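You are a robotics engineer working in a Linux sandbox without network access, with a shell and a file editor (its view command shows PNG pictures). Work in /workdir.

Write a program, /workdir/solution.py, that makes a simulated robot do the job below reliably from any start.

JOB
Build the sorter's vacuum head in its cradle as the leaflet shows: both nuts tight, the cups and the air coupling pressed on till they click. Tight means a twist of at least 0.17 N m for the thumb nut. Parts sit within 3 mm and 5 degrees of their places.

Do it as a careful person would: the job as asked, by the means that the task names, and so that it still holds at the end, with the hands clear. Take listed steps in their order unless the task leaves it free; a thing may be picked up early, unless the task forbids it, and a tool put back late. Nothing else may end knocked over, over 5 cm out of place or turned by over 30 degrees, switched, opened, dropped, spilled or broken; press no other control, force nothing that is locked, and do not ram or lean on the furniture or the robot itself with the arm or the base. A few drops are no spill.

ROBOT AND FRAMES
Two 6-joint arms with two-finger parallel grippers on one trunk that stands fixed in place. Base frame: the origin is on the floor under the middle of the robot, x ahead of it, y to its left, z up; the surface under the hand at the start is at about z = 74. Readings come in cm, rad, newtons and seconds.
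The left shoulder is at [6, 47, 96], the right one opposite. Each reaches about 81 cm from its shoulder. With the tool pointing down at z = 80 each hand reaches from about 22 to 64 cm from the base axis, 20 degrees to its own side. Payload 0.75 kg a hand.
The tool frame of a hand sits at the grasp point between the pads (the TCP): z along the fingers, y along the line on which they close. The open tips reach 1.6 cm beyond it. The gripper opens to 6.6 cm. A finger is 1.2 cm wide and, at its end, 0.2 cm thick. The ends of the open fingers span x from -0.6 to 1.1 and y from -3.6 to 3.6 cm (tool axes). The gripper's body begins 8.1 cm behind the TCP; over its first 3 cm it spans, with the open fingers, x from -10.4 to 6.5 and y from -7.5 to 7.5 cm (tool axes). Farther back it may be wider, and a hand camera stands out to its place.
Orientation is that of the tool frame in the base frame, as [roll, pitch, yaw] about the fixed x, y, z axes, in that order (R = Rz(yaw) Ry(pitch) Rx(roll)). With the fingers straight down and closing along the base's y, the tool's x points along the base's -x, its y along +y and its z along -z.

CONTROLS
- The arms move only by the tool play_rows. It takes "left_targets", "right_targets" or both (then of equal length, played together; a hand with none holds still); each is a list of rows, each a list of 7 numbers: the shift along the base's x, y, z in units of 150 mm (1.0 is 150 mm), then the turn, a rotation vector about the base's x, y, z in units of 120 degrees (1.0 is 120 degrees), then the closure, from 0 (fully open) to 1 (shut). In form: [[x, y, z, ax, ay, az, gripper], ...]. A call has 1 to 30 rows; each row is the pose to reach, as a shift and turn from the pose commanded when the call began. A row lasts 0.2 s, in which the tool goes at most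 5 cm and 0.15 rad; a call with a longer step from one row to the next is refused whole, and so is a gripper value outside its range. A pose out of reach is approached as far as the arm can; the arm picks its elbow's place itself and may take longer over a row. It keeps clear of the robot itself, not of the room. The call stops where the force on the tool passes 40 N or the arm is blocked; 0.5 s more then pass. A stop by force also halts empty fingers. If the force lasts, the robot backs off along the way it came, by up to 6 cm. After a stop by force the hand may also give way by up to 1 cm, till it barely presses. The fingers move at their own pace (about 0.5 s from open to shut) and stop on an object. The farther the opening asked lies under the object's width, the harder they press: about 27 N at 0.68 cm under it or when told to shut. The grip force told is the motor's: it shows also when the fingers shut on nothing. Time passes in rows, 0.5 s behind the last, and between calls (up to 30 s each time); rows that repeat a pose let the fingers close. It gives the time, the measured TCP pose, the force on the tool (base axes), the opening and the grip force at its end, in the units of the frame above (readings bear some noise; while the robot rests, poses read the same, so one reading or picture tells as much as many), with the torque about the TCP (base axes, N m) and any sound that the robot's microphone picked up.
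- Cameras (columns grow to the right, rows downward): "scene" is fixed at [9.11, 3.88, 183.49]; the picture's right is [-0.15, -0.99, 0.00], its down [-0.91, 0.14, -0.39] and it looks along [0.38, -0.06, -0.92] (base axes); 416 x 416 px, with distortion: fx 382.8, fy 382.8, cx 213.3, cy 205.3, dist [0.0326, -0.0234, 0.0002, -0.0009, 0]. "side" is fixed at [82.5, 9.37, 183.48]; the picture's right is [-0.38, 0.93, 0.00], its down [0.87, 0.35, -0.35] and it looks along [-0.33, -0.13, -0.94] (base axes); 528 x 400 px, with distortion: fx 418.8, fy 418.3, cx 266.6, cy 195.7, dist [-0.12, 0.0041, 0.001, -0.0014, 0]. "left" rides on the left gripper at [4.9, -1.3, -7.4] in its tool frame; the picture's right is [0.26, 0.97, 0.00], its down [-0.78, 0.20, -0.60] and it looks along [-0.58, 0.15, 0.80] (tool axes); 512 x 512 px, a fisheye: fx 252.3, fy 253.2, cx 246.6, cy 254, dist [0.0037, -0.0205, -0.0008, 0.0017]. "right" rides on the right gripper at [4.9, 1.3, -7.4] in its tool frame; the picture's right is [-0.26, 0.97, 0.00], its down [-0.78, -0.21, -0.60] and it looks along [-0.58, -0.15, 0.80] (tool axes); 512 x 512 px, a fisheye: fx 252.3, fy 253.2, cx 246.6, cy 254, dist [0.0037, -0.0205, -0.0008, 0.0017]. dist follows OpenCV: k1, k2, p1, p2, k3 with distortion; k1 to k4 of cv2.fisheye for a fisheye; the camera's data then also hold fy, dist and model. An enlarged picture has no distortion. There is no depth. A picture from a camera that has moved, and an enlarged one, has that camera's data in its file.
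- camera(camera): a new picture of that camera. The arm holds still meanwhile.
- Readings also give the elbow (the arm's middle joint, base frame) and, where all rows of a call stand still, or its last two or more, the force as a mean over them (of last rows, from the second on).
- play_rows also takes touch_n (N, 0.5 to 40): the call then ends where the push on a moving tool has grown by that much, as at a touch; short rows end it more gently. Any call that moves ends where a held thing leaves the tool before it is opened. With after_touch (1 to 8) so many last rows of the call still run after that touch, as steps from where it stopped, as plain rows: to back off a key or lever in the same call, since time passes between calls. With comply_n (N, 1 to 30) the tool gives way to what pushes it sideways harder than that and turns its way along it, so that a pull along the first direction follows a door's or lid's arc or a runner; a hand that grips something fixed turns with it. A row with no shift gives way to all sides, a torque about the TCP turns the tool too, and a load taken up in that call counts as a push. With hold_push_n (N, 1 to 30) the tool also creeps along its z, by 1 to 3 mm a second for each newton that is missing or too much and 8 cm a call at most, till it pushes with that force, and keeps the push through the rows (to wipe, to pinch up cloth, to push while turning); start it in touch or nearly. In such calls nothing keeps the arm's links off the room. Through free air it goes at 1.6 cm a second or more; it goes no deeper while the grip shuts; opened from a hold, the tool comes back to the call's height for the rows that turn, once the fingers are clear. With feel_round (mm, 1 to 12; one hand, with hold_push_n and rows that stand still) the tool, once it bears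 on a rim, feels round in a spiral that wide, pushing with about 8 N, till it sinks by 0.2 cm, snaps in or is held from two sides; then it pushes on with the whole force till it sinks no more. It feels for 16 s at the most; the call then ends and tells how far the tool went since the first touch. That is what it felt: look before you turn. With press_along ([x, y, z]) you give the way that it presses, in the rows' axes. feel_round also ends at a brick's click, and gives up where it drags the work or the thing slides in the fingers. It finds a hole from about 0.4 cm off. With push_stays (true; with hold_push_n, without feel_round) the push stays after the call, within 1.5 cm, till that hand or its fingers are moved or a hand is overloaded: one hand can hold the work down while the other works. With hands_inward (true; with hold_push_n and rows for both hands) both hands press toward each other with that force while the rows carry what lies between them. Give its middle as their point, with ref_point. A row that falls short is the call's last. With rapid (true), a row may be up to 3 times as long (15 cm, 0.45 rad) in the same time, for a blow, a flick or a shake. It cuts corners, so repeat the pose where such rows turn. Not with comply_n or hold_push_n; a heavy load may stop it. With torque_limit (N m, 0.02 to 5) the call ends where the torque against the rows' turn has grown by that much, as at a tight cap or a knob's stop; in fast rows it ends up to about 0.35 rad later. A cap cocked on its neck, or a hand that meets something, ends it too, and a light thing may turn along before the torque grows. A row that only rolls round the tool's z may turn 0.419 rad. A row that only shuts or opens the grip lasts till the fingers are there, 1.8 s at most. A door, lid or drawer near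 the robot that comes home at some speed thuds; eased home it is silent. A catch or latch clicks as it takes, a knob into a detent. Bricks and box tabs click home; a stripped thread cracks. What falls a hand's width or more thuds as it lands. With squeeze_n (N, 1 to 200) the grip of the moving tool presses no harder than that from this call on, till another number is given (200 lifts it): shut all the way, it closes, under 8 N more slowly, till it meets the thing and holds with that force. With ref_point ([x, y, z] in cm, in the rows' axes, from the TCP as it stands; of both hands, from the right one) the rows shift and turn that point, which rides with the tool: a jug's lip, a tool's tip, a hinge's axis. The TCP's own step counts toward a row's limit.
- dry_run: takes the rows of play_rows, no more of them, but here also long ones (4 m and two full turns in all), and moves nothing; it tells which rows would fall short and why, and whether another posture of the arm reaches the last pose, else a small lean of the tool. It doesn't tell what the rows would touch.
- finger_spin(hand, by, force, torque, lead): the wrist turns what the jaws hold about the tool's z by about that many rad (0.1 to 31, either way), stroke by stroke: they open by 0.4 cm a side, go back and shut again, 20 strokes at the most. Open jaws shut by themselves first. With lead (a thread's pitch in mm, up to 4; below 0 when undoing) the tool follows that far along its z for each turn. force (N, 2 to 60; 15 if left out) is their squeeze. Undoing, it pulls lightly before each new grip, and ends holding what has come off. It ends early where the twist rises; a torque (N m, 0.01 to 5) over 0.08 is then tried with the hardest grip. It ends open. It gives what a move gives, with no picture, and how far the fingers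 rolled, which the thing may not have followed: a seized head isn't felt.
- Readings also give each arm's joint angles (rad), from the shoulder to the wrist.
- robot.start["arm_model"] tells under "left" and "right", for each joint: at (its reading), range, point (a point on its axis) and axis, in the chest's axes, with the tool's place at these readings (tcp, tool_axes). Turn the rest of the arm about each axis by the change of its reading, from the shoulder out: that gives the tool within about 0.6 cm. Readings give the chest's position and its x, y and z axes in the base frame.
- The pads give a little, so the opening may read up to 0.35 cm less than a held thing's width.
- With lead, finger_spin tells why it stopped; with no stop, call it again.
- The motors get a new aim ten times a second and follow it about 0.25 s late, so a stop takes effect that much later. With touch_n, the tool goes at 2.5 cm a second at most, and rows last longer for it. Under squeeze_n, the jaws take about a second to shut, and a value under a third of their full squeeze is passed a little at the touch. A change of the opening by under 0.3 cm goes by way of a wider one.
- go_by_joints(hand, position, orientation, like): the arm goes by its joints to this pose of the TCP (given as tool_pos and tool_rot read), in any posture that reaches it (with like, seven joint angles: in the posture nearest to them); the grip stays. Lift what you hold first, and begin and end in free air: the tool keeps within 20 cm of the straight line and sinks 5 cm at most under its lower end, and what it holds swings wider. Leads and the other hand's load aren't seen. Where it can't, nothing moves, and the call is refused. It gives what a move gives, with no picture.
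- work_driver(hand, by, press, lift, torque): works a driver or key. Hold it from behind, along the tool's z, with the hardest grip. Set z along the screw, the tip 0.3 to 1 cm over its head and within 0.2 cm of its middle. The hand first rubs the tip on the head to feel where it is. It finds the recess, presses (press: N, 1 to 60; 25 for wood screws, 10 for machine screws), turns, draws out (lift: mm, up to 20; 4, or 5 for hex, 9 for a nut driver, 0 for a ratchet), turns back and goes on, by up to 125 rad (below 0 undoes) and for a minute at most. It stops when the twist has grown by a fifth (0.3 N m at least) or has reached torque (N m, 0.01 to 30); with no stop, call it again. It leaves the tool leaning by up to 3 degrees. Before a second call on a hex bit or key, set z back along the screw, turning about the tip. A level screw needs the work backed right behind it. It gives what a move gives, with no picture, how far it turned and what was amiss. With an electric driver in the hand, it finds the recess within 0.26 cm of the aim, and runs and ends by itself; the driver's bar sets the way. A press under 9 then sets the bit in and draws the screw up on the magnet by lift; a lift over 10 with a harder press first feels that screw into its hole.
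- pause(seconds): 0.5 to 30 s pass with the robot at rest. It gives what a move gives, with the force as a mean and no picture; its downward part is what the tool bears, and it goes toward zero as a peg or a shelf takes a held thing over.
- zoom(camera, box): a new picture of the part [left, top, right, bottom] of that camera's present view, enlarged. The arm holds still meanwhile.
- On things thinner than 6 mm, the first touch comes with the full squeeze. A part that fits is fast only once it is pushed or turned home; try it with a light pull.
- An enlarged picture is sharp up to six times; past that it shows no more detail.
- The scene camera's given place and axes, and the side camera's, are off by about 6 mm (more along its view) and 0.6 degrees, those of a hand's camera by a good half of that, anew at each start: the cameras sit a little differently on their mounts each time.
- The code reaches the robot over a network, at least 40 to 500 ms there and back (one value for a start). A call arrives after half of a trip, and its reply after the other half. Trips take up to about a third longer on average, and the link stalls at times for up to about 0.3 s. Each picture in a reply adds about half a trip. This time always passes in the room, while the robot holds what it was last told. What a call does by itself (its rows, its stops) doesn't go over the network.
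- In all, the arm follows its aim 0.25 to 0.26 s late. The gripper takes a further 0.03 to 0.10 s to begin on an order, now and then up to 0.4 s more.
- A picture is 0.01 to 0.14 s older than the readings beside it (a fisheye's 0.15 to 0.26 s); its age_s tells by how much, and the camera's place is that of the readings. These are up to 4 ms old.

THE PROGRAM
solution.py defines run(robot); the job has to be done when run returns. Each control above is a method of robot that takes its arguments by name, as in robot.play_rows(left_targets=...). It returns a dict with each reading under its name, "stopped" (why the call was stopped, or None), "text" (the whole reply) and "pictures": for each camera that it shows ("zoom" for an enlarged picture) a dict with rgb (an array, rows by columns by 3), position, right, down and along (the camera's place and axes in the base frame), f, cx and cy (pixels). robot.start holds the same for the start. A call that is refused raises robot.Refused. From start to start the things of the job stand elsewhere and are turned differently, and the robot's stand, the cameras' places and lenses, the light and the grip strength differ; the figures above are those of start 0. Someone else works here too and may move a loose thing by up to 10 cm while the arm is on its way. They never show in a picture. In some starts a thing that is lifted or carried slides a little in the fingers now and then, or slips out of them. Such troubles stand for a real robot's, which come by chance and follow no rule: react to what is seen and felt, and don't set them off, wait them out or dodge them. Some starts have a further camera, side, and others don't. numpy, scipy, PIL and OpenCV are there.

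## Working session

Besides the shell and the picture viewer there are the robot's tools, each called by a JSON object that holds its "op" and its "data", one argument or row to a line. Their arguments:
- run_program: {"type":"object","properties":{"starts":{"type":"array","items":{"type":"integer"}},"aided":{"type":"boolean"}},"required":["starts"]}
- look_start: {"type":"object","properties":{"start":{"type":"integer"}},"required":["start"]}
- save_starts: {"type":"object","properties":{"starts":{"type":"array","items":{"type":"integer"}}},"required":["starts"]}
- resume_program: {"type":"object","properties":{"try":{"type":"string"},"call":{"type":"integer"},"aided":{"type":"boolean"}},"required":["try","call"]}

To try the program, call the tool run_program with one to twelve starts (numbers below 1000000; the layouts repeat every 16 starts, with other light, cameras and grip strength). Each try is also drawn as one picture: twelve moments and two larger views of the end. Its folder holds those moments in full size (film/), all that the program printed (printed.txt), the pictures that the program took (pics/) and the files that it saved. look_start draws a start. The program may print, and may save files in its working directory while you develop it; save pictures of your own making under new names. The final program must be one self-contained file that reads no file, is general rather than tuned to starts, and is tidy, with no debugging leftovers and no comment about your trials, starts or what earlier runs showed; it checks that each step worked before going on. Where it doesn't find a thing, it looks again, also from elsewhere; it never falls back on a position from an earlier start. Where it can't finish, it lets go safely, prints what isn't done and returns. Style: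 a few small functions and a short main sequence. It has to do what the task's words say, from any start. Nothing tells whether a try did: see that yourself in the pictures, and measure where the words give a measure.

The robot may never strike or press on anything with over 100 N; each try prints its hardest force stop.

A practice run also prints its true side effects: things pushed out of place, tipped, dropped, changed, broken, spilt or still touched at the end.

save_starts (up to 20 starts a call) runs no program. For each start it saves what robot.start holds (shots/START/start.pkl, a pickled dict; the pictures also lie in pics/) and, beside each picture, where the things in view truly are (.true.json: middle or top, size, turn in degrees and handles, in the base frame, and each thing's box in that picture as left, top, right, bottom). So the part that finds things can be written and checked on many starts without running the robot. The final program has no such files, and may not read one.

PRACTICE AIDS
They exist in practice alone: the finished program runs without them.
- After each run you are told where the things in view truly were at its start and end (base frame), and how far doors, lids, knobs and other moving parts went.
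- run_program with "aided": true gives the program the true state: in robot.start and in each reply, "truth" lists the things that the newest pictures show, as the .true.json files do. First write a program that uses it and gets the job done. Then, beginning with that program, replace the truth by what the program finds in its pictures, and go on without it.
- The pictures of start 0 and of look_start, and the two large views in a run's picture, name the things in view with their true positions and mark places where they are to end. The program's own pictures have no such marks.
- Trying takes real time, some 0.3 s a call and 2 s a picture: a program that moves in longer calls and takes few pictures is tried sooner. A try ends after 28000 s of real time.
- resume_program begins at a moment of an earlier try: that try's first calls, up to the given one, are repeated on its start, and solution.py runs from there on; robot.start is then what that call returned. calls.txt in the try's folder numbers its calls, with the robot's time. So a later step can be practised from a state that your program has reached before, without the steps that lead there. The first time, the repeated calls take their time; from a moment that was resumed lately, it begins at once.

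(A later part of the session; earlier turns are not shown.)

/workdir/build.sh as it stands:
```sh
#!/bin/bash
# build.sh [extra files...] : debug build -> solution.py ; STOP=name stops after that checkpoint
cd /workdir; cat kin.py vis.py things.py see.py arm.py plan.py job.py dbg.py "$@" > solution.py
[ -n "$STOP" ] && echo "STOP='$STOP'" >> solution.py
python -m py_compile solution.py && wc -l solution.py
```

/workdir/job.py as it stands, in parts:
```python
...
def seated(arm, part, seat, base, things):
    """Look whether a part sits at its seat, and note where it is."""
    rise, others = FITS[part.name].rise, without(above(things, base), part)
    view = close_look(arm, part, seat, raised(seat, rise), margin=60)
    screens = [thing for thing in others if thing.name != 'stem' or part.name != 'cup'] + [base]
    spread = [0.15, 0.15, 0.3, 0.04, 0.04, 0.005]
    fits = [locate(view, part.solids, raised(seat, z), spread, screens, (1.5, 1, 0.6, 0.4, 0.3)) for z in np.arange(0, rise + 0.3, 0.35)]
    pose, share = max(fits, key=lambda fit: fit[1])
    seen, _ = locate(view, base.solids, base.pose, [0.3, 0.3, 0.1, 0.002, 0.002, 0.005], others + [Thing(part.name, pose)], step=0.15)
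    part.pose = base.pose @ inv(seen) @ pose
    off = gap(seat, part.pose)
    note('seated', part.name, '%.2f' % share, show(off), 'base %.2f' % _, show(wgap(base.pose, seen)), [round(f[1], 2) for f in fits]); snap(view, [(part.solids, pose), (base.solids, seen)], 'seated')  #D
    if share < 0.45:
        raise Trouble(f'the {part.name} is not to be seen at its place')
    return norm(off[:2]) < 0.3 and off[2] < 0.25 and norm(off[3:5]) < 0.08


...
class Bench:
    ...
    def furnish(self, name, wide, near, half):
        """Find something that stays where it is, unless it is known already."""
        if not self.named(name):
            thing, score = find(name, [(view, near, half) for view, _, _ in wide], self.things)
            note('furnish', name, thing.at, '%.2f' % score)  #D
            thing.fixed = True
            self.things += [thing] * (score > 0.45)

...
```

```bash
cd /workdir && cat kin.py vis.py things.py
```

```text
import collections
import itertools

import cv2
import numpy as np
from numpy.linalg import inv, norm
from scipy import ndimage
from scipy.optimize import least_squares
from scipy.spatial import ConvexHull
from scipy.spatial.transform import Rotation


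# ---------------------------------------------------------------- frames and kinematics (cm, rad)

UP = np.array([0., 0., 1.])
SIDE = {'left': 1, 'right': -1}
UPPER, OFFSET, FORE, HAND = 30.0, 5.955, 30.0, 19.975


def unit(v):
    return v / np.maximum(norm(v, axis=-1, keepdims=True), 1e-9)


def turn(v):
    return Rotation.from_rotvec(v).as_matrix()


def rotvec(R):
    return Rotation.from_matrix(R).as_rotvec()


def ry(a):
    c, s = np.cos(a), np.sin(a)
    return np.array([[c, 0, s], [0, 1, 0], [-s, 0, c]])


def rz(a):
    c, s = np.cos(a), np.sin(a)
    return np.array([[c, -s, 0], [s, c, 0], [0, 0, 1]])


def frame(p=(0, 0, 0), R=np.eye(3)):
    T = np.eye(4)
    T[:3, :3], T[:3, 3] = R, p
    return T


def carry(T, P):
    return np.asarray(P, float) @ T[:3, :3].T + T[:3, 3]


def raised(T, height):
    return frame(height * UP) @ T


def nudged(T, x):
    """T shifted and turned by x, given in its own axes."""
    return T @ frame(x[:3], turn(x[3:]))


def gap(A, B):
    """The nudge that takes frame A to frame B."""
    D = inv(A) @ B
    return np.r_[D[:3, 3], rotvec(D[:3, :3])]


def lean(heading, tilt, roll=0):
    """Tool axes pointing down and leaning towards a heading (degrees); roll 0 has the camera underneath."""
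    return rz(np.radians(heading)) @ ry(np.pi - np.radians(tilt)) @ rz(np.radians(roll))


def shoulder(hand):
    return np.array([6.0, 47.0 * SIDE[hand], 96.0])


def heading(hand, point):
    x, y = (point - shoulder(hand))[:2]
    return np.degrees(np.arctan2(y, x))


def fk(hand, q):
    upper = rz(q[0]) @ ry(q[1])
    fore = upper @ ry(q[2])
    axes = fore @ rz(q[3]) @ ry(q[4]) @ rz(q[5])
    return frame(shoulder(hand) + upper @ [OFFSET, 0, UPPER] + FORE * fore[:, 2] + HAND * axes[:, 2], axes)


def ik(hand, T):
    wrist = T[:3, 3] - T[:3, 2] * HAND - shoulder(hand)
    upper, kink = np.hypot(UPPER, OFFSET), np.arctan2(OFFSET, UPPER)
    bend = np.arccos(np.clip((wrist @ wrist - upper ** 2 - FORE ** 2) / (2 * upper * FORE), -1, 1))
    pitch = np.arctan2(norm(wrist[:2]), wrist[2]) - np.arctan2(FORE * np.sin(bend), upper + FORE * np.cos(bend))
    swing = np.arctan2(wrist[1], wrist[0])
    M = (rz(swing) @ ry(pitch + bend)).T @ T[:3, :3]
    return np.array([swing, pitch - kink, bend + kink,
                     np.arctan2(M[1, 2], M[0, 2]), np.arccos(np.clip(M[2, 2], -1, 1)), np.arctan2(M[2, 1], -M[2, 0])])


def tool(hand, reading):
    return frame(reading[hand + '_tool_pos'], Rotation.from_euler('xyz', reading[hand + '_tool_rot']).as_matrix())


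# ---------------------------------------------------------------- pictures and outline models

class View:
    """A picture and its lens. Points are given in the camera's frame."""

    def __init__(self, picture):
        self.lens = picture
        self.rgb = cv2.GaussianBlur(picture['rgb'].astype(np.float32), (0, 0), 0.8)
        axes = np.column_stack([picture['right'], picture['down'], picture['along']])
        self.pose = frame(picture['position'], turn(rotvec(axes)))
        self.focal = np.array([picture['f'], picture.get('fy', picture['f'])])
        self.centre = np.array([picture['cx'], picture['cy']])
        self.size = np.array(self.rgb.shape[1::-1])

    def pixels(self, X):
        k = self.lens.get('dist')
        if self.lens.get('model') == 'fisheye':
            r = np.maximum(np.hypot(X[..., 0], X[..., 1]), 1e-9)
            t = np.arctan2(r, X[..., 2])
            bent = np.minimum(t, 1.2)
            xy = X[..., :2] * (t * np.polyval([*k[::-1], 1], bent ** 2) / r)[..., None]
        else:
            xy = X[..., :2] / np.maximum(X[..., 2:], 1e-3)
            if k is not None:
                x, y = xy[..., 0], xy[..., 1]
                r2 = np.minimum(x * x + y * y, 2.5)
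                skew = [2 * k[2] * x * y + k[3] * (r2 + 2 * x * x), k[2] * (r2 + 2 * y * y) + 2 * k[3] * x * y]
                xy = xy * np.polyval([k[4], k[1], k[0], 1], r2)[..., None] + np.stack(skew, -1)
        return xy * self.focal + self.centre

    def shows(self, uv, margin=2):
        inside = np.all((uv > margin) & (uv < self.size - 1 - margin), axis=-1)
        if self.lens.get('model') == 'fisheye':
            inside &= norm(uv - self.centre, axis=-1) < 1.04 * self.focal[0] - margin
        return inside

    def colours(self, uv):
        uv = np.clip(uv, -5, 5000).astype(np.float32)
        return cv2.remap(self.rgb, uv[..., 0], uv[..., 1], cv2.INTER_LINEAR, borderMode=cv2.BORDER_REPLICATE)


# How a thing's colour stands out from what is behind it; ANY is a change of any kind.
ANY, DARK, RED, GREEN, BLUE, YELLOW, PALE = np.array([
    [0, 0, 0], [-.5, -.5, -.5], [.8, -.4, -.4], [-.7, .9, -.2], [-.5, -.3, .8], [.4, .4, -.8], [.1, .3, .9]])


def along_line(a, b, normal, step):
    n = max(2, int(norm(b - a) / step))
    P = a + np.outer((np.arange(n) + .5) / n, b - a)
    return np.hstack([P, np.tile(np.r_[unit(b - a), normal], (n, 1))])


class Hull:
    """A convex body. Its outline is rows of point, tangent and outward direction."""

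    def __init__(self, corners, hue=None, rounded=0.0, above=-np.inf, creases=False):
        hull = ConvexHull(np.array(corners, float))
        self.faces, self.hue, self.rounded, self.creases, self.edges = hull.equations, hue, rounded, creases, []
        self.pieces = [hull.points]
        for i, neighbours in enumerate(hull.neighbors):
            for k, j in enumerate(neighbours):
                a, b = hull.points[np.delete(hull.simplices[i], k)]
                normals = self.faces[[i, j], :3]
                if i < j and normals[0] @ normals[1] < 0.999 and max(a[2], b[2]) > above:
                    self.edges.append((a, b, normals))

    def hides(self, P, eye):
        depth = 0.6 * self.rounded - 0.01 - self.faces[:, 3] - P @ self.faces[:, :3].T
        rate = (eye - P) @ self.faces[:, :3].T + 1e-9
        enter = np.where(rate < 0, depth / rate, 0).max(axis=1)
        leave = np.where(rate > 0, depth / rate, 1).min(axis=1)
        return np.maximum(enter, 0) < np.minimum(leave, 1)

    def distance(self, P):
        return np.max(P @ self.faces[:, :3].T + self.faces[:, 3], axis=1) - self.rounded

    def outline(self, eye, step):
        rows = [np.zeros((0, 9))]
        for a, b, normals in self.edges:
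            facing = normals @ (eye - a) > 0
            if facing[0] != facing[1] or (self.creases and facing.all()):
                out = unit(np.cross(b - a, eye - a))
                out *= np.sign(out @ (normals[normals[:, 2].argmin()] if facing.all() else normals.sum(axis=0)))
                rows.append(along_line(a + self.rounded * out, b + self.rounded * out, out, step))
        return np.vstack(rows)


def box(low, high, hue=None, rounded=0.0, **style):
    ends = zip(np.add(low, rounded), np.subtract(high, rounded))
    return Hull(list(itertools.product(*ends)), hue, rounded, **style)


class Disc:
    """The rim of a hole in a level face."""

    def __init__(self, at, radius, hue):
        self.at, self.radius, self.hue, self.pieces = np.array(at, float), radius, hue, []

    def hides(self, P, eye):
        return np.zeros(len(P), bool)

    def distance(self, P):
        return np.full(len(P), np.inf)

    def outline(self, eye, step):
        n = max(12, int(7 * self.radius / step))
        a = np.arange(n) * 2 * np.pi / n
        out = np.column_stack([np.cos(a), np.sin(a), 0 * a])
        return np.hstack([self.at + self.radius * out, np.cross([0, 0, 1], out), out])


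class Lathe:
    """A turned body about z, from its (radius, height) points, bottom to top."""

    def __init__(self, profile, hue=None, at=(0, 0, 0)):
        self.profile, self.hue, self.at = np.array(profile, float), hue, np.array(at, float)
        rings = [[(r * np.cos(a), r * np.sin(a), z) for a in np.arange(16) * np.pi / 8] for r, z in profile]
        self.pieces = [self.at + (lower + upper) for lower, upper in zip(rings, rings[1:])]

    def hides(self, P, eye):
        (r, z), way = self.profile.T, unit(eye - P)
        middle = self.at + [0, 0, z.mean()]
        nearest, size = np.sum((middle - P) * way, axis=1), np.hypot(r.max(), np.ptp(z))
        near = norm(P + nearest[:, None] * way - middle, axis=1) < size
        t = nearest[near, None] + np.linspace(-size, size, 70)
        X = (P[near] - self.at)[:, None] + t[..., None] * way[near, None]
        radius = np.interp(X[..., 2], z + 1e-6 * np.arange(len(z)), r, left=0, right=0)
        near[near] = np.any((np.hypot(X[..., 0], X[..., 1]) < radius - 0.015) & (t > 0.05), axis=1)
        return near

    def distance(self, P):
        (r, z), (x, y, height) = self.profile.T, (P - self.at).T
        return np.maximum(np.hypot(x, y) - r.max(), np.maximum(height - z[-1], z[0] - height))

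    def outline(self, eye, step):
        eye, up, rows = eye - self.at, np.array([0, 0, 1.]), []
        points = np.vstack([[0, self.profile[0, 1]], self.profile, [0, self.profile[-1, 1]]])
        normals = unit(np.diff(points, axis=0)[:, ::-1] * [1, -1])
        for (r0, z0), (r1, z1), (nr, nz) in zip(points, points[1:], normals):
            cosine = (nr * r0 + nz * (z0 - eye[2])) / (nr * np.hypot(eye[0], eye[1]) + 1e-9)
            for sign in (1, -1) if abs(cosine) < 1 else ():
                out = rz(np.arctan2(eye[1], eye[0]) + sign * np.arccos(cosine))[:, 0]
                rows.append(along_line(r0 * out + z0 * up, r1 * out + z1 * up, nr * out + nz * up, step))
        for (r, z), below, above in zip(self.profile, normals, normals[1:]):
            ring = Disc((0, 0, z), r, None).outline(eye, step)
            sides = [n[0] * ring[:, 6:] + n[1] * up for n in (below, above)]
            facing = [np.sum(side * (eye - ring[:, :3]), axis=1) > 0 for side in sides]
            ring[:, 6:] = unit(sides[0] + sides[1])
            if below[0] * above[1] > below[1] * above[0]:
                rows.append(ring[facing[0] != facing[1]])
        return np.vstack(rows) + np.r_[self.at, np.zeros(6)]


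def visible_edges(solids, pose, step, screens=()):
    """Outline points of the solids that a camera sees; pose and screens are in its frame."""
    eye = inv(pose)[:3, 3]
    parts = [(solid.outline(eye, step), solid.hue, i) for i, solid in enumerate(solids) if solid.hue is not None]
    rows = np.vstack([np.hstack([e, np.tile(np.r_[hue, i], (len(e), 1))]) for e, hue, i in parts])
    for others, place in [(solids, pose), *screens]:
        there = inv(place) @ pose
        for solid in others:
            rows = rows[~solid.hides(carry(there, rows[:, :3]), carry(there, eye))]
    return rows


def match_edges(view, pose, rows, reach):
    """For each outline point in view: the image normal, the edge found along it, and its contrast."""
    uv, ahead, outside = (view.pixels(carry(pose, rows[:, :3] + 0.01 * d)) for d in (0, rows[:, 3:6], rows[:, 6:9]))
    normal = unit((ahead - uv)[:, ::-1] * [1, -1])
    normal *= np.sign(np.sum(normal * (outside - uv), axis=1))[:, None]
    keep = view.shows(uv, 3)
    uv, normal, rows = uv[keep], normal[keep], rows[keep]
    if not len(rows):
        return rows, normal, uv, np.zeros(0)
    offsets = np.arange(-np.ceil(reach) - 2, np.ceil(reach) + 2.1, 0.5)
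    profile = view.colours(uv[:, None] + normal[:, None] * offsets[:, None])
    drop, offsets = profile[:, :-4] - profile[:, 4:], offsets[2:-2]
    hue = rows[:, None, 9:12]
    contrast = np.where(np.any(hue, axis=2), np.sum(drop * hue, axis=2), norm(drop, axis=2))
    peaks = (contrast[:, 1:-1] >= contrast[:, :-2]) & (contrast[:, 1:-1] > contrast[:, 2:])
    merit = np.sqrt(np.maximum(contrast[:, 1:-1], 0)) * peaks * np.exp(-0.7 * (offsets[1:-1] / reach) ** 2)
    best, every = merit.argmax(axis=1) + 1, np.arange(len(rows))
    before, peak, after = (contrast[every, best + d] for d in (-1, 0, 1))
    shift = offsets[best] + 0.25 * np.clip((after - before) / np.maximum(2 * peak - before - after, 1e-6), -1, 1)
    return rows, normal, uv + normal * shift[:, None], peak * (merit.max(axis=1) > 0)


def fit_pose(views, solids, guess, spread, reaches, screens=(), step=0.25, start=None):
    """Fit a thing's pose in the camera's frame to its edges.

    spread: how far the guess may be off along and about the thing's axes; reaches: search widths in degrees.
    Gives the pose, the share of the outline that fits, and the information matrix."""
    pose, prior = guess if start is None else start, np.diag(1 / np.square(spread))
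    for reach in reaches:
        rows = visible_edges(solids, pose, step, screens)
        widths = [max(1.5, np.radians(reach) * view.focal[0]) for view in views]
        matches = [match_edges(view, pose, rows, width) for view, width in zip(views, widths)]
        if not sum(len(m[0]) for m in matches):
            return guess, 0.0, prior
        width = np.concatenate([np.full(len(m[0]), w) for m, w in zip(matches, widths)])
        trust = np.clip((np.concatenate([m[3] for m in matches]) - 3) / 12, 0, 1)

        def misfit(T):
            return np.concatenate([np.sum(n * (view.pixels(carry(T, r[:, :3])) - uv), axis=1)
                                   for view, (r, n, uv, _) in zip(views, matches)])

        error = misfit(pose)
        J = np.column_stack([(misfit(nudged(pose, d)) - error) * 1e4 for d in np.eye(6) * 1e-4])
        x, off = np.zeros(6), gap(guess, pose)
        for tight in (1.0, 0.6, 0.4, 0.3, 0.3):
            scale = np.maximum(tight * width, 0.8)
            weight = trust / (1 + ((error + J @ x) / scale) ** 2) ** 2 / scale ** 2 * min(1, 60 / len(error))
            information = J.T @ (J * weight[:, None]) + prior
            x = -np.linalg.solve(information, J.T @ (weight * error) + prior @ off)
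        pose = nudged(pose, x)
    share = np.mean((np.abs(error + J @ x) < np.maximum(0.3 * width, 1.0)) * (trust > 0.2))
    return pose, share, information


# ---------------------------------------------------------------- the things, each in its own frame
# z runs up from a thing's underside; long things lie along x, with the air lug towards y.

TABLE = 74.0
HOLES, STUDS, PORT = (-6.9, -2.3, 2.3, 6.9), (-11.8, 11.8), 4.4
PLATE, BLOCK_TOP = 1.16, 2.6

CRADLE = [box((-16, -3.96, 0), (16, 6.5, PLATE), DARK, 0.15),
          box((-1.83, 3.04, PLATE), (1.83, 5.07, PLATE + 0.01), YELLOW),
          *[box((x - half, y - across, PLATE), (x + half, y + across, PLATE + 1.42)) for x, y, half, across in (
              (0, -2.25, 1.9, 0.35), (-13.97, 0, 0.33, 2.6), (13.97, 0, 0.33, 2.6),
              *((x, y, 1.8, 0.35) for x in (-11.5, 11.5) for y in (-2.25, 2.25)))]]
BLOCK = [box((-13.5, -1.8, 0), (13.5, 1.8, BLOCK_TOP), ANY, above=0.1, creases=True),
         box((-1.56, 1.8, 0), (1.56, 5.8, 1.2), ANY, above=0.1, creases=True),
         Lathe([(1.09, 1.2), (1.09, 2.55), (1.04, BLOCK_TOP)], ANY, (0, PORT, 0)),
         *[Disc((x, 0, BLOCK_TOP), 0.625, DARK) for x in HOLES],
         *[Lathe([(0.3, BLOCK_TOP), (0.3, 4.7), (0.2, 4.8)], ANY, (x, 0, 0)) for x in STUDS]]
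KEEPER = [box((-13.5, -1.5, 0), (13.5, 1.5, 0.5), RED),
          *[Disc((x, 0, 0.5), 0.46, -RED) for x in HOLES], *[Disc((x, 0, 0.5), 0.36, -RED) for x in STUDS]]
RACK = [box((-12, -1.47, 0), (12, 1.47, 2.0), DARK)]
STAND = [box((-8.6, -2.2, -1.6), (8.6, 2.2, -1.0))]
LEAFLET = [Hull([(x, y, z) for x in (-21, 21) for y, z in ((0, 0), (13.2, 26.5), (19.3, 0))])]
COUPLING = [Lathe([(0.32, 0), (0.4, 0.08), (0.4, 1.25)], ANY), Lathe([(0.9, 1.25), (0.9, 3.88), (0.8, 3.98)], BLUE),
            Lathe([(0.656, 3.98), (0.656, 4.3)], ANY)]
STEM = [Lathe([(0.55, 0), (0.6, 0.05), (0.6, 1.75), (0.38, 1.75), (0.38, 5.68), (0.28, 5.8)], ANY)]
NUT = [Lathe([(0.7, 0), (0.7, 0.9), (1.27, 0.9), (1.27, 2.15), (1.22, 2.2)], DARK)]
CUP = [Lathe([(0.905, 0), (0.905, 1.2), (1.26, 1.59), (0.85, 2.07), (1.46, 2.6)], GREEN)]


def fingers(width):
    """The visible ends of the fingers, in the tool frame."""
    corners = [(x, y, 1.61) for x in (-0.15, 0.84) for y in (0, 0.17)]
    corners += [(1.33, 0.34, -1.75), (-1.37, 0.34, -1.75), (1.51, 1.67, -1.75), (-1.37, 1.67, -1.75)]
    return [Hull(np.add(corners, [0, width / 2, 0]) * [1, side, 1], DARK, above=-1) for side in (1, -1)]


def whole_fingers(width):
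    """All of the fingers that can hide something from the hand's camera."""
    blade = [(x, y, 1.75) for x in (-0.25, 0.94) for y in (-0.08, 0.25)]
    blade += [(1.9, 0.4, -4.2), (-2.9, 0.5, -5.5), (2.1, 2.7, -4.2), (-2.9, 3.2, -5.5)]
    root = [(x, y, z) for y in (0.3, 3.2)
            for x, z in ((1.7, -3.2), (2.9, -4.0), (3.2, -5.2), (2.6, -9), (-2.9, -9), (-2.9, -5))]
    return [Hull(np.add(part, [0, width / 2, 0]) * [1, side, 1]) for side in (1, -1) for part in (blade, root)]


def hand_points(width):
    """Points all over the hand, in the tool frame: the fingers, the body and the cameras on it."""
    def sheet(a, b, c, d, count):
        u, v = (t.reshape(-1, 1) for t in np.meshgrid(np.linspace(0, 1, count[0]), np.linspace(0, 1, count[1])))
        return (1 - v) * ((1 - u) * a + u * b) + v * ((1 - u) * c + u * d)

    finger = np.vstack([sheet((-0.15, 0, 1.61), (0.84, 0, 1.61), (-2.9, 0.5, -5.5), (2.1, 0.5, -5.5), (5, 15)),
                        sheet((-0.15, 0.17, 1.61), (0.84, 0.17, 1.61), (-2.9, 3.2, -5.5), (2.1, 3.2, -5.5), (5, 15)),
                        sheet((2.9, 0.3, -4), (2.9, 3.2, -4), (3.2, 0.3, -5.3), (3.2, 3.2, -5.3), (4, 2))]) + [0, width / 2, 0]
    return np.vstack([finger, finger * [1, -1, 1],
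                      sheet((-3, -7.5, -8.1), (-3, 7.5, -8.1), (3, -7.5, -8.1), (3, 7.5, -8.1), (12, 5)),
                      sheet((4, -2.6, -6.8), (4, 2.6, -6.8), (6.6, -2.6, -8.3), (6.6, 2.6, -8.3), (5, 4)),
                      sheet((-10.4, -2.1, -9.4), (-10.4, 2.1, -9.4), (-6.2, -2.1, -11.3), (-6.2, 2.1, -11.3), (4, 4))])


PINCH = np.array([0.33, 0, 1.05])

# coats: which paints cover which solids; floor: the height it is found at; slant: of its axis when it lies on its side.
Kind = collections.namedtuple('Kind', 'solids coats width pinch floor slant', defaults=(0, 0, 0, None))
KINDS = {'cradle': Kind(CRADLE, {'black': CRADLE[:1], 'yellow': CRADLE[1:2]}),
         'rack': Kind(RACK, {'black': RACK}),
         'stand': Kind(STAND, {'black': STAND}),
         'leaflet': Kind(LEAFLET, {'silver black': LEAFLET}),
         'block': Kind(BLOCK, {'silver': BLOCK[:3]}, 3.6, 2.3),
         'keeper': Kind(KEEPER, {'red': KEEPER[:1]}, 3.0, 0.3, floor=1.6),
         'coupling': Kind(COUPLING, {'blue': COUPLING[1:2], 'blue silver black': COUPLING}, 1.8, 2.8, slant=0),
         'stem': Kind(STEM, {'yellow': STEM}, 0.76, 3.8, floor=0.4, slant=-3),
         'nut': Kind(NUT, {'black silver': NUT}, 2.5, 1.65, slant=0),
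         'cup': Kind(CUP, {'green': CUP}, 2.9, 1.8, slant=12)}


def corners(solids):
    return np.vstack([piece for solid in solids for piece in solid.pieces])


def attitudes(name):
    """The ways in which a thing can rest, as poses about the point under its middle."""
    kind = KINDS[name]
    if kind.slant is None:
        return [frame(kind.floor * UP, rz(a)) for a in np.radians(np.arange(0, 360, 3))]
    points, poses = corners(kind.solids), [frame(kind.floor * UP)]
    lying = [rz(a) @ ry(np.radians(90 - kind.slant)) for a in np.radians(np.arange(0, 360, 15))]
    for R in lying + [ry(np.pi)] * (name in ('nut', 'cup')):
        poses.append(frame([*-(R @ points.mean(axis=0))[:2], -(points @ R[2]).min()], R))
    return poses


class Thing:
    def __init__(self, name, pose):
        self.name, self.pose, self.fixed = name, pose, False
        self.solids, self.coats, self.width, self.pinch = KINDS[name][:4]
        self.round = KINDS[name].slant is not None
        self.limits = corners(self.solids).min(axis=0), corners(self.solids).max(axis=0)
        self.points = np.array(list(itertools.product(*(np.linspace(a, b, int(b - a) // 2 + 2) for a, b in zip(*self.limits)))))

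    @property
    def at(self):
        return self.pose[:3, 3]

    @property
    def middle(self):
        return carry(self.pose, corners(self.solids).mean(axis=0))


def clearance(points, things):
    """The smallest distance from the points to any of the things."""
    least = 20.0
    for thing in things:
        P = carry(inv(thing.pose), points)
        P = P[norm(P - np.clip(P, *thing.limits), axis=1) < least]
        least = min([least, *(solid.distance(P).min() for solid in thing.solids)]) if len(P) else least
    return least


def gripped(at, R):
    """The tool pose with the middle of the pads at a point."""
    return frame(at, R) @ frame(-PINCH)
```

```bash
cd /workdir && cat see.py
```

```text
# ---------------------------------------------------------------- finding things by their paint

# Green over red, blue over green, and brightness: as logarithms, against the table's colour.
PAINTS = {'table': (0, 0, -.1), 'black': (.1, .16, -.9), 'silver': (.1, .16, .1), 'green': (.85, -.2, -.4),
          'blue': (.35, .8, -.4), 'red': (-1.1, -.1, -.5), 'yellow': (-.2, -.7, -.3)}


def table_colour(view):
    grid = np.stack(np.meshgrid(np.arange(28, 60.), np.arange(-50, 50.), TABLE), axis=-1)[:, :, 0]
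    uv = view.pixels(carry(inv(view.pose), grid))
    colours = view.colours(uv)[view.shows(uv)]
    warmth = colours[:, 0] - colours[:, 2]
    return np.median(colours[warmth >= np.percentile(warmth, 30)], axis=0)


class Chart:
    """A picture laid flat just above the table, round a point, and sorted by paint."""

    def __init__(self, view, near, half, pixel):
        self.eye, self.pixel, self.corner = view.pose[:3, 3], pixel, np.r_[near[:2] - half, TABLE + 1.5]
        steps = np.arange(0, 2 * half, pixel)
        X = carry(inv(view.pose), self.corner + np.stack(np.meshgrid(steps, steps, 0), axis=-1)[:, :, 0])
        uv = view.pixels(X)
        seen = view.shows(uv, 0)
        for solids, place in view.screens:
            for solid in solids:
                seen[seen] = ~solid.hides(carry(inv(place), X[seen]), inv(place)[:3, 3])
        r, g, b = np.log((view.colours(uv) + 8) / (view.table + 8)).transpose(2, 0, 1)
        unlike = [(g - r - u) ** 2 + (b - g - v) ** 2 + ((r + g + b) / 3 - w) ** 2 / 16 for u, v, w in PAINTS.values()]
        self.paint = np.argmin(unlike, axis=0) * seen

    def cover(self, solids, pose):
        """The silhouette of solids."""
        shape = np.zeros(self.paint.shape, np.uint8)
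        for piece in (piece for solid in solids for piece in solid.pieces):
            rays = carry(pose, piece) - self.eye
            flat = self.eye - self.corner + rays * (self.corner[2] - self.eye[2]) / np.minimum(rays[:, 2:], -1)
            cv2.fillConvexPoly(shape, cv2.convexHull((16 * flat[:, :2] / self.pixel).astype(np.int32)), 1, shift=4)
        return shape

    def grown(self, shape, by):
        return cv2.dilate(shape, np.ones((2 * round(by / self.pixel) + 1,) * 2))

    def unexplained(self, paints, known):
        """Where these paints show and no known thing accounts for them."""
        taken = np.zeros(self.paint.shape, np.uint8)
        for thing in known:
            for coat, solids in thing.coats.items():
                if set(coat.split()) & set(paints.split()):
                    taken |= self.cover(solids, thing.pose)
        shown = np.isin(self.paint, [list(PAINTS).index(paint) for paint in paints.split()])
        return (shown & (self.grown(taken, 0.4) == 0)).astype(np.float32)


def spot(view, name, known, near, half, pixel):
    """Each way in which a thing may rest near a point, with how well its silhouette fits, best first."""
    kind, near = KINDS[name], np.r_[near[:2], TABLE]
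    size = max(norm(corners(solids), axis=1).max() for solids in kind.coats.values())
    chart, play, fits = Chart(view, near, half + size + 1, pixel), round(half / pixel), []
    masks = [chart.unexplained(paints, known) for paints in kind.coats]
    for attitude in attitudes(name) if masks[0].any() else ():
        pose = frame(near) @ attitude
        shapes = [chart.cover(solids, pose) for solids in kind.coats.values()]
        rims = [chart.grown(shape, 0.5 + size / 15) for shape in shapes]
        x, y, w, h = cv2.boundingRect(np.max(rims, axis=0))
        left, top = max(x - play, 0), max(y - play, 0)
        if all(shape.any() for shape in shapes):
            fit = sum(cv2.matchTemplate(mask[top:y + h + play, left:x + w + play], (2 * shape - np.float32(rim))[y:y + h, x:x + w],
                                        cv2.TM_CCORR) / shape.sum() for mask, shape, rim in zip(masks, shapes, rims))
            _, score, _, (u, v) = cv2.minMaxLoc(fit / len(masks))
            fits.append((score - 0.12 * (attitude[2, 2] < 0.9), frame([(left + u - x) * pixel, (top + v - y) * pixel, 0]) @ pose))
    return sorted(fits, key=lambda fit: -fit[0]) or [(0.0, frame(near))]


def square(near, half):
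    return np.array([(near[0] + x, near[1] + y, TABLE) for x in (-half, half) for y in (-half, half)])


class Camera:
    """shift corrects the place that the camera is said to have."""

    def __init__(self, robot, name):
        self.robot, self.name, self.lens = robot, name, View(robot.start['pictures'][name])
        self.pose, self.shift, self.table = self.lens.pose, np.zeros(3), table_colour(self.lens)

    def look(self, points=None, margin=25):
        """A picture, enlarged round the given points."""
        if points is None:
            view = View(self.robot.camera(camera=self.name)['pictures'][self.name])
        else:
            uv = self.lens.pixels(carry(inv(self.pose), points))
            half = np.clip(np.ptp(uv, axis=0).max() / 2 + margin, 45, 170)
            middle = np.clip((uv.min(axis=0) + uv.max(axis=0)) / 2, half, self.lens.size - half)
            view = View(self.robot.zoom(camera=self.name, box=[int(v) for v in (*middle - half, *middle + half)])['pictures']['zoom'])
        view.pose, view.table, view.screens = frame(self.shift) @ view.pose, self.table, []
        return view


def locate(view, solids, guess, spread, things=(), reaches=(3, 2, 1, 0.6, 0.4, 0.3), step=0.1):
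    """A thing's place in the room from its edges in one picture, and the share of its outline that fits."""
    eye = inv(view.pose)
    screens = [*view.screens, *((thing.solids, eye @ thing.pose) for thing in things)]
    pose, share, _ = fit_pose([view], solids, eye @ guess, spread, reaches, screens, step)
    return view.pose @ pose, share


def find(name, sights, known):
    """The best fit for a thing in any sight: a picture with the middle and half the side of the square to search."""
    large = KINDS[name].slant is None
    pixel = 0.5 if large else 0.2
    fits = [(*spot(view, name, known, near, half, pixel)[0], view) for view, near, half in sights]
    _, pose, view = max(fits, key=lambda fit: fit[0])
    score, pose = spot(view, name, known, pose[:3, 3] if large else Thing(name, pose).middle, 2, pixel / 2)[0]
    return Thing(name, pose), score
```

```bash
cd /workdir && python - <<'E'
s=open('job.py').read()
s=s.replace("""            self.things += [thing] * (score > 0.45)""","""            if score > 0.45:
                self.things.append(thing)""")
open('job.py','w').write(s)
E
STOP=block ./build.sh; cat lay.txt | head -60
```

```text
1343 solution.py
start 0 ['scene', 'right', 'left', 'side'] [35.12, 1.88, 95.46] [36.65, -31.53, 99.05] [-0.0, -0.01, 95.99] [1.0, -0.0004, 0.0]
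  scene [  9.11   3.88 183.49] 382.8 (416, 416, 3) side [ 82.5    9.37 183.48] 252.3 246.6 254.0 (512, 512, 3)
     air coupling [43.0, -30.0, 76.1] [1.8, 1.8, 4.3] 42.0
     brass stem [63.0, -36.5, 77.3] [1.2, 1.2, 5.8] -90.0
     brass stem [63.0, -32.0, 77.3] [1.2, 1.2, 5.8] -90.0
     brass stem [63.0, -27.5, 77.3] [1.2, 1.2, 5.8] -90.0
     brass stem [63.0, -23.0, 77.3] [1.2, 1.2, 5.8] -90.0
     keeper plate [63.0, 33.0, 75.8] [27.0, 3.0, 0.5] -90.0
     manifold block [41.1, 28.8, 76.4] [27.0, 7.6, 4.8] -159.0
     suction cup [42.6, -8.8, 75.3] [2.9, 2.9, 2.6] -57.0
     suction cup [48.9, -31.8, 75.3] [2.9, 2.9, 2.6] -180.0
     suction cup [57.4, -23.7, 75.3] [2.9, 2.9, 2.6] 107.0
     suction cup [68.4, -46.1, 75.3] [2.9, 2.9, 2.6] 12.0
     thumb nut [50.8, 10.0, 75.1] [2.5, 2.5, 2.2] 170.0
     thumb nut [72.1, -34.2, 75.1] [2.5, 2.5, 2.2] 6.0
start 1 ['scene', 'right', 'left', 'side'] [35.07, 2.82, 100.08] [33.94, -24.47, 105.92] [0.01, 0.0, 96.01] [1.0, -0.0004, 0.0]
  scene [ 26.65  14.21 188.91] 422.6 (416, 416, 3) side [ 89.12  20.   217.34] 252.3 246.6 254.0 (512, 512, 3)
     air coupling [31.7, -29.0, 76.1] [1.8, 1.8, 4.3] 118.0
     brass stem [63.0, -36.5, 77.3] [1.2, 1.2, 5.8] -90.0
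     brass stem [63.0, -32.0, 77.3] [1.2, 1.2, 5.8] -90.0
     brass stem [63.0, -27.5, 77.3] [1.2, 1.2, 5.8] -90.0
     brass stem [63.0, -23.0, 77.3] [1.2, 1.2, 5.8] -90.0
     keeper plate [63.0, 33.0, 75.8] [27.0, 3.0, 0.5] -90.0
     manifold block [38.5, 10.1, 76.4] [27.0, 7.6, 4.8] -155.0
     suction cup [48.8, -10.1, 75.3] [2.9, 2.9, 2.6] -94.0
     suction cup [60.0, -47.9, 75.3] [2.9, 2.9, 2.6] -33.0
     suction cup [67.9, -15.8, 75.3] [2.9, 2.9, 2.6] -117.0
     suction cup [72.5, -28.1, 75.3] [2.9, 2.9, 2.6] -12.0
     thumb nut [41.8, -21.5, 75.1] [2.5, 2.5, 2.2] -39.0
     thumb nut [42.4, -10.4, 75.1] [2.5, 2.5, 2.2] -20.0
start 2 ['scene', 'right', 'left', 'side'] [28.02, 7.2, 107.95] [40.41, -33.33, 97.83] [0.01, -0.01, 96.0] [1.0, 0.0, 0.0]
  scene [ 14.82 -37.42 217.24] 561.4 (416, 416, 3) side [ 79.63 -10.31 183.6 ] 252.3 246.6 254.0 (512, 512, 3)
     air coupling [56.2, -25.2, 76.1] [1.8, 1.8, 4.3] 108.0
     brass stem [63.0, -36.5, 77.3] [1.2, 1.2, 5.8] -90.0
     brass stem [63.0, -32.0, 77.3] [1.2, 1.2, 5.8] -90.0
     brass stem [63.0, -27.5, 77.3] [1.2, 1.2, 5.8] -90.0
     brass stem [63.0, -23.0, 77.3] [1.2, 1.2, 5.8] -90.0
     keeper plate [63.0, 33.0, 75.8] [27.0, 3.0, 0.5] -90.0
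     manifold block [47.0, 9.8, 76.4] [27.0, 7.6, 4.8] -110.0
     suction cup [38.0, -9.0, 75.3] [2.9, 2.9, 2.6] -85.0
     suction cup [38.9, -26.4, 75.3] [2.9, 2.9, 2.6] 99.0
     suction cup [42.4, -18.0, 75.3] [2.9, 2.9, 2.6] 173.0
     suction cup [44.8, -44.4, 75.3] [2.9, 2.9, 2.6] -17.0
     thumb nut [55.3, -45.4, 75.1] [2.5, 2.5, 2.2] 47.0
     thumb nut [56.3, -19.9, 75.1] [2.5, 2.5, 2.2] -180.0
start 3 ['scene', 'right', 'left', 'side'] [34.76, 5.88, 102.65] [34.1, -34.1, 108.68] [-0.01, -0.01, 95.99] [1.0, 0.0, 0.0]
  scene [ 25.26  -4.71 190.72] 384.6 (416, 416, 3) side [ 82.91 -47.33 172.95] 252.3 246.6 254.0 (512, 512, 3)
     air coupling [63.6, -49.9, 76.1] [1.8, 1.8, 4.3] 63.0
     brass stem [63.0, -36.5, 77.3] [1.2, 1.2, 5.8] -90.0
     brass stem [63.0, -32.0, 77.3] [1.2, 1.2, 5.8] -90.0
     brass stem [63.0, -27.5, 77.3] [1.2, 1.2, 5.8] -90.0
     brass stem [63.0, -23.0, 77.3] [1.2, 1.2, 5.8] -90.0
     keeper plate [63.0, 33.0, 75.8] [27.0, 3.0, 0.5] -90.0
     manifold block [42.4, 31.0, 76.4] [27.0, 7.6, 4.8] -66.0
     suction cup [42.4, -5.2, 75.3] [2.9, 2.9, 2.6] 123.0
     suction cup [51.1, -1.8, 75.3] [2.9, 2.9, 2.6] -162.0
     suction cup [55.3, -42.3, 75.3] [2.9, 2.9, 2.6] 101.0
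     suction cup [69.0, -16.0, 75.3] [2.9, 2.9, 2.6] -117.0
     thumb nut [44.5, -42.0, 75.1] [2.5, 2.5, 2.2] -74.0
     thumb nut [55.6, -31.5, 75.1] [2.5, 2.5, 2.2] -156.0
```

{"op": "run_program", "data": {
  "starts": [0,3]
}}

```text
start 0: the program ran to its end; ended at 124 s after 72 calls; force stops 0; side effects: none; picture: runs/025_start0/film.png
truly, at the start (base frame, cm): manifold block middle [41.1, 28.8, 76.4], turned -159.0 degrees; brass stem middle [63.0, -23.0, 77.3], turned -90.0 degrees; brass stem middle [63.0, -27.5, 77.3], turned -90.0 degrees; brass stem middle [63.0, -32.0, 77.3], turned -90.0 degrees; brass stem middle [63.0, -36.5, 77.3], turned -90.0 degrees; keeper plate middle [63.0, 33.0, 75.8], turned -90.0 degrees; suction cup middle [48.9, -31.8, 75.3], turned -180.0 degrees; suction cup middle [42.6, -8.8, 75.3], turned -57.0 degrees; suction cup middle [68.4, -46.1, 75.3], turned 12.0 degrees; suction cup middle [57.4, -23.7, 75.3], turned 107.0 degrees; thumb nut middle [72.1, -34.2, 75.1], turned 6.0 degrees; thumb nut middle [50.8, 10.0, 75.1], turned 170.0 degrees; air coupling middle [43.0, -30.0, 76.1], turned 42.0 degrees
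truly, at the end (base frame, cm): manifold block middle [58.9, -0.1, 77.6], turned -90.0 degrees; brass stem middle [63.0, -23.0, 77.3], turned -90.0 degrees; brass stem middle [63.0, -27.5, 77.3], turned -90.0 degrees; brass stem middle [63.0, -32.0, 77.3], turned -90.0 degrees; brass stem middle [63.0, -36.5, 77.3], turned -90.0 degrees; keeper plate middle [63.0, 33.0, 75.8], turned -90.0 degrees; suction cup middle [48.9, -31.8, 75.3], turned -180.0 degrees; suction cup middle [42.6, -8.8, 75.3], turned -57.0 degrees; suction cup middle [68.4, -46.1, 75.3], turned 12.0 degrees; suction cup middle [57.4, -23.7, 75.3], turned 107.0 degrees; thumb nut middle [72.1, -34.2, 75.1], turned 6.0 degrees; thumb nut middle [50.8, 10.0, 75.1], turned 170.0 degrees; air coupling middle [43.0, -30.0, 76.1], turned 42.0 degrees

start 3: the program ran to its end; ended at 114 s after 71 calls; force stops 0; side effects: none; picture: runs/025_start3/film.png
truly, at the start (base frame, cm): manifold block middle [42.4, 31.0, 76.4], turned -66.0 degrees; brass stem middle [63.0, -23.0, 77.3], turned -90.0 degrees; brass stem middle [63.0, -27.5, 77.3], turned -90.0 degrees; brass stem middle [63.0, -32.0, 77.3], turned -90.0 degrees; brass stem middle [63.0, -36.5, 77.3], turned -90.0 degrees; keeper plate middle [63.0, 33.0, 75.8], turned -90.0 degrees; suction cup middle [42.4, -5.2, 75.3], turned 123.0 degrees; suction cup middle [69.0, -16.0, 75.3], turned -117.0 degrees; suction cup middle [51.1, -1.8, 75.3], turned -162.0 degrees; suction cup middle [55.3, -42.3, 75.3], turned 101.0 degrees; thumb nut middle [55.6, -31.5, 75.1], turned -156.0 degrees; thumb nut middle [44.5, -42.0, 75.1], turned -74.0 degrees; air coupling middle [63.6, -49.9, 76.1], turned 63.0 degrees
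truly, at the end (base frame, cm): manifold block middle [58.9, -0.1, 77.6], turned -90.0 degrees; brass stem middle [63.0, -23.0, 77.3], turned -90.0 degrees; brass stem middle [63.0, -27.5, 77.3], turned -90.0 degrees; brass stem middle [63.0, -32.0, 77.3], turned -90.0 degrees; brass stem middle [63.0, -36.5, 77.3], turned -90.0 degrees; keeper plate middle [63.0, 33.0, 75.8], turned -90.0 degrees; suction cup middle [42.4, -5.2, 75.3], turned 123.0 degrees; suction cup middle [69.0, -16.0, 75.3], turned -117.0 degrees; suction cup middle [51.1, -1.8, 75.3], turned -162.0 degrees; suction cup middle [55.3, -42.3, 75.3], turned 101.0 degrees; thumb nut middle [55.6, -31.5, 75.1], turned -156.0 degrees; thumb nut middle [44.5, -42.0, 75.1], turned -74.0 degrees; air coupling middle [63.6, -49.9, 76.1], turned 63.0 degrees
```

```bash
cd /workdir && cat runs/025_start0/log.txt runs/025_start3/log.txt; ls runs/025_start0
```

```text
  31   76 cradle [57.17  0.01 74.  ] [array([-0.83, -1.24,  0.  ]), array([-0.08,  0.01,  0.  ])] [array([-1.2,  0.2, -0.2,  3.6, -0.9,  4.1]), array([ 0.2, -0.2,  0.2, -0.2, -1. ,  2.6])]
  49   76 furnish leaflet [75.67 -0.88 74.  ] 0.84
  49   76 found keeper [63.5 33.  75.6] 0.93 up 1.0 yaw 90
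  49   76 found block [40.25 31.25 74.  ] 0.85 up 1.0 yaw -159
  49   76 found coupling [ 42.7 -29.9  74. ] 0.70 up 1.0 yaw 0
  49   76 found stem [ 62.6 -28.1  74.4] 0.63 up 1.0 yaw 0
  49   76 furnish rack [ 62.85 -32.35  74.  ] 0.72
  49   76 found stem [ 62.7 -23.5  74.4] 0.64 up 1.0 yaw 0
  49   76 found stem [ 63.4 -37.1  74.4] 0.61 up 1.0 yaw 0
  49   76 found stem [ 62.6 -32.7  74.4] 0.62 up 1.0 yaw 0
  49   76 found cup [ 57.4 -23.7  74. ] 0.93 up 1.0 yaw 0
  49   76 found cup [42.5 -8.8 74. ] 0.95 up 1.0 yaw 0
  49   76 found cup [ 48.7 -31.8  74. ] 0.93 up 1.0 yaw 0
  49   76 found cup [ 68.3 -46.3  74. ] 0.93 up 1.0 yaw 0
  49   76 found nut [51.1 10.1 74. ] 0.88 up 1.0 yaw 0
  49   76 found nut [ 72.2 -34.4  74. ] 0.92 up 1.0 yaw 0
  49   76 == done setup real 89
  49   76 route block [40.25 31.25 74.  ] left tilt 40 [-13.  48.  83. -21.  84. -25.] -> [57.15  0.01 75.38] [ -34.   68.   38.  -38.   51. -102.] True 4.1
  51   89 inspect block [0.54 -0.45 -0.02 | -0.0 0.0 -0.6] 0.91^ spot 0.00
  55   94 down l [0.19 -0.17 0.14 | -0.2 -0.7 -0.2] F [1 0 2] w 4.99 
  56   96 shut l [0.17 -0.05 0.08 | -0.1 -0.6 -0.3] F [1 0 4] w 3.57 
  61  105 line_up held 0.85 [0.00 -0.02 -0.09 | -0.3 -0.0 -0.2] base 0.96 [0.03 0.07 -0.00 | -0.0 0.0 -0.1]
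  63  107 near l [-0.17 0.07 -0.43 | 0.0 0.3 -0.0] F [ 6 -3 -4] w 3.57 
  65  111 pushed l [0.08 -0.02 0.01 | -1.2 -0.5 -0.1] F [13 -7 -5] w 3.58 
  70  116 seated block 0.94 [0.04 -0.05 0.07 | 0.4 -0.0 -0.0] base 0.98 [0.07 0.06 0.01 | -0.0 -0.0 -0.1] [np.float64(0.94), np.float64(0.94), np.float64(0.92), np.float64(0.75), np.float64(0.74)]
  70  116 == done block real 130
  70  116 times {'go_by_joints': (4, 3), 'play_rows': (33, 83), 'zoom': (18, 13), 'camera': (15, 19)} real 130 cpu 11
  30   70 cradle [57.16 -0.35 74.  ] [array([-0.34, -0.6 ,  0.  ]), array([ 0.16, -0.35,  0.  ])] [array([-0.2, -0.1,  0.1, -0.6, -1.7,  0.4]), array([-0.7,  0.2, -0.4,  0.9,  1.1, -1.2])]
  48   70 furnish leaflet [73.66 -2.75 74.  ] 0.80
  48   70 found keeper [63.5  32.25 75.6 ] 0.88 up 1.0 yaw 90
  48   70 found block [40.25 30.25 74.  ] 0.87 up 1.0 yaw -66
  48   70 found coupling [ 64.2 -51.   74. ] 0.72 up 1.0 yaw 0
  48   70 found stem [ 63.1 -36.7  74.4] 0.69 up 1.0 yaw 0
  48   70 furnish rack [ 63.35 -32.95  74.  ] 0.70
  48   70 found stem [ 63.3 -32.3  74.4] 0.65 up 1.0 yaw 0
  48   70 found stem [ 63.7 -23.9  74.4] 0.65 up 1.0 yaw 0
  48   70 found stem [ 63.8 -28.5  74.4] 0.67 up 1.0 yaw 0
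  48   70 found cup [51.2 -2.3 74. ] 0.94 up 1.0 yaw 0
  48   70 found cup [42.2 -5.9 74. ] 0.96 up 1.0 yaw 0
  48   70 found cup [ 69.5 -16.6  74. ] 0.95 up 1.0 yaw 0
  48   70 found cup [ 55.6 -42.7  74. ] 0.91 up 1.0 yaw 0
  48   70 found nut [ 45.  -42.3  74. ] 0.82 up 1.0 yaw 0
  48   70 found nut [ 56.1 -31.9  74. ] 0.84 up 1.0 yaw 0
  48   70 == done setup real 87
  48   70 route block [40.25 30.25 74.  ] left tilt 40 [ -7.  26. 134. -96.  34. -32.] -> [57.15 -0.35 75.41] [ -34.   68.   39.  -38.   50. -102.] True 4.3
  50   81 inspect block [0.76 -0.08 -0.02 | 0.0 0.0 0.1] 0.97^ spot 0.00
  54   85 down l [0.06 -0.05 -0.12 | 0.2 -0.2 -0.0] F [-4  0  3] w 4.99 
  55   87 shut l [0.10 -0.10 -0.16 | -0.0 -0.2 -0.1] F [-3  0  2] w 3.57 
  60   94 line_up held 0.87 [0.07 0.06 -0.28 | -0.3 0.5 0.0] base 0.97 [0.24 -0.10 0.23 | -0.1 -0.0 -0.1]
  62   96 near l [-0.10 0.04 -0.38 | 0.3 0.5 -0.1] F [-14   9  -2] w 3.57 
  64  100 pushed l [0.07 0.04 -0.06 | -0.5 0.5 0.1] F [-2  3 -3] w 3.57 
  69  105 seated block 0.97 [0.02 -0.07 0.02 | -0.1 -0.1 -0.0] base 0.96 [0.12 -0.02 0.13 | -0.0 -0.0 0.0] [np.float64(0.97), np.float64(0.97), np.float64(0.97), np.float64(0.97), np.float64(0.92)]
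  69  105 == done block real 127
  69  105 times {'go_by_joints': (4, 5), 'play_rows': (32, 81), 'zoom': (18, 12), 'camera': (15, 20)} real 127 cpu 11
calls.pkl
calls.txt
film
film.png
log.txt
o0051_inspect.jpg
o0051_inspect.pkl
o0061_lineup.jpg
o0061_lineup.pkl
o0070_seated.jpg
o0070_seated.pkl
pics
printed.txt
solution.py
state0049.pkl
state0070.pkl
```

```bash
cd /workdir && sed -i "s/\[round(f\[1\], 2) for f in fits\]/np.round([f[1] for f in fits], 2)/" job.py && ./build.sh
```

```text
1342 solution.py
```

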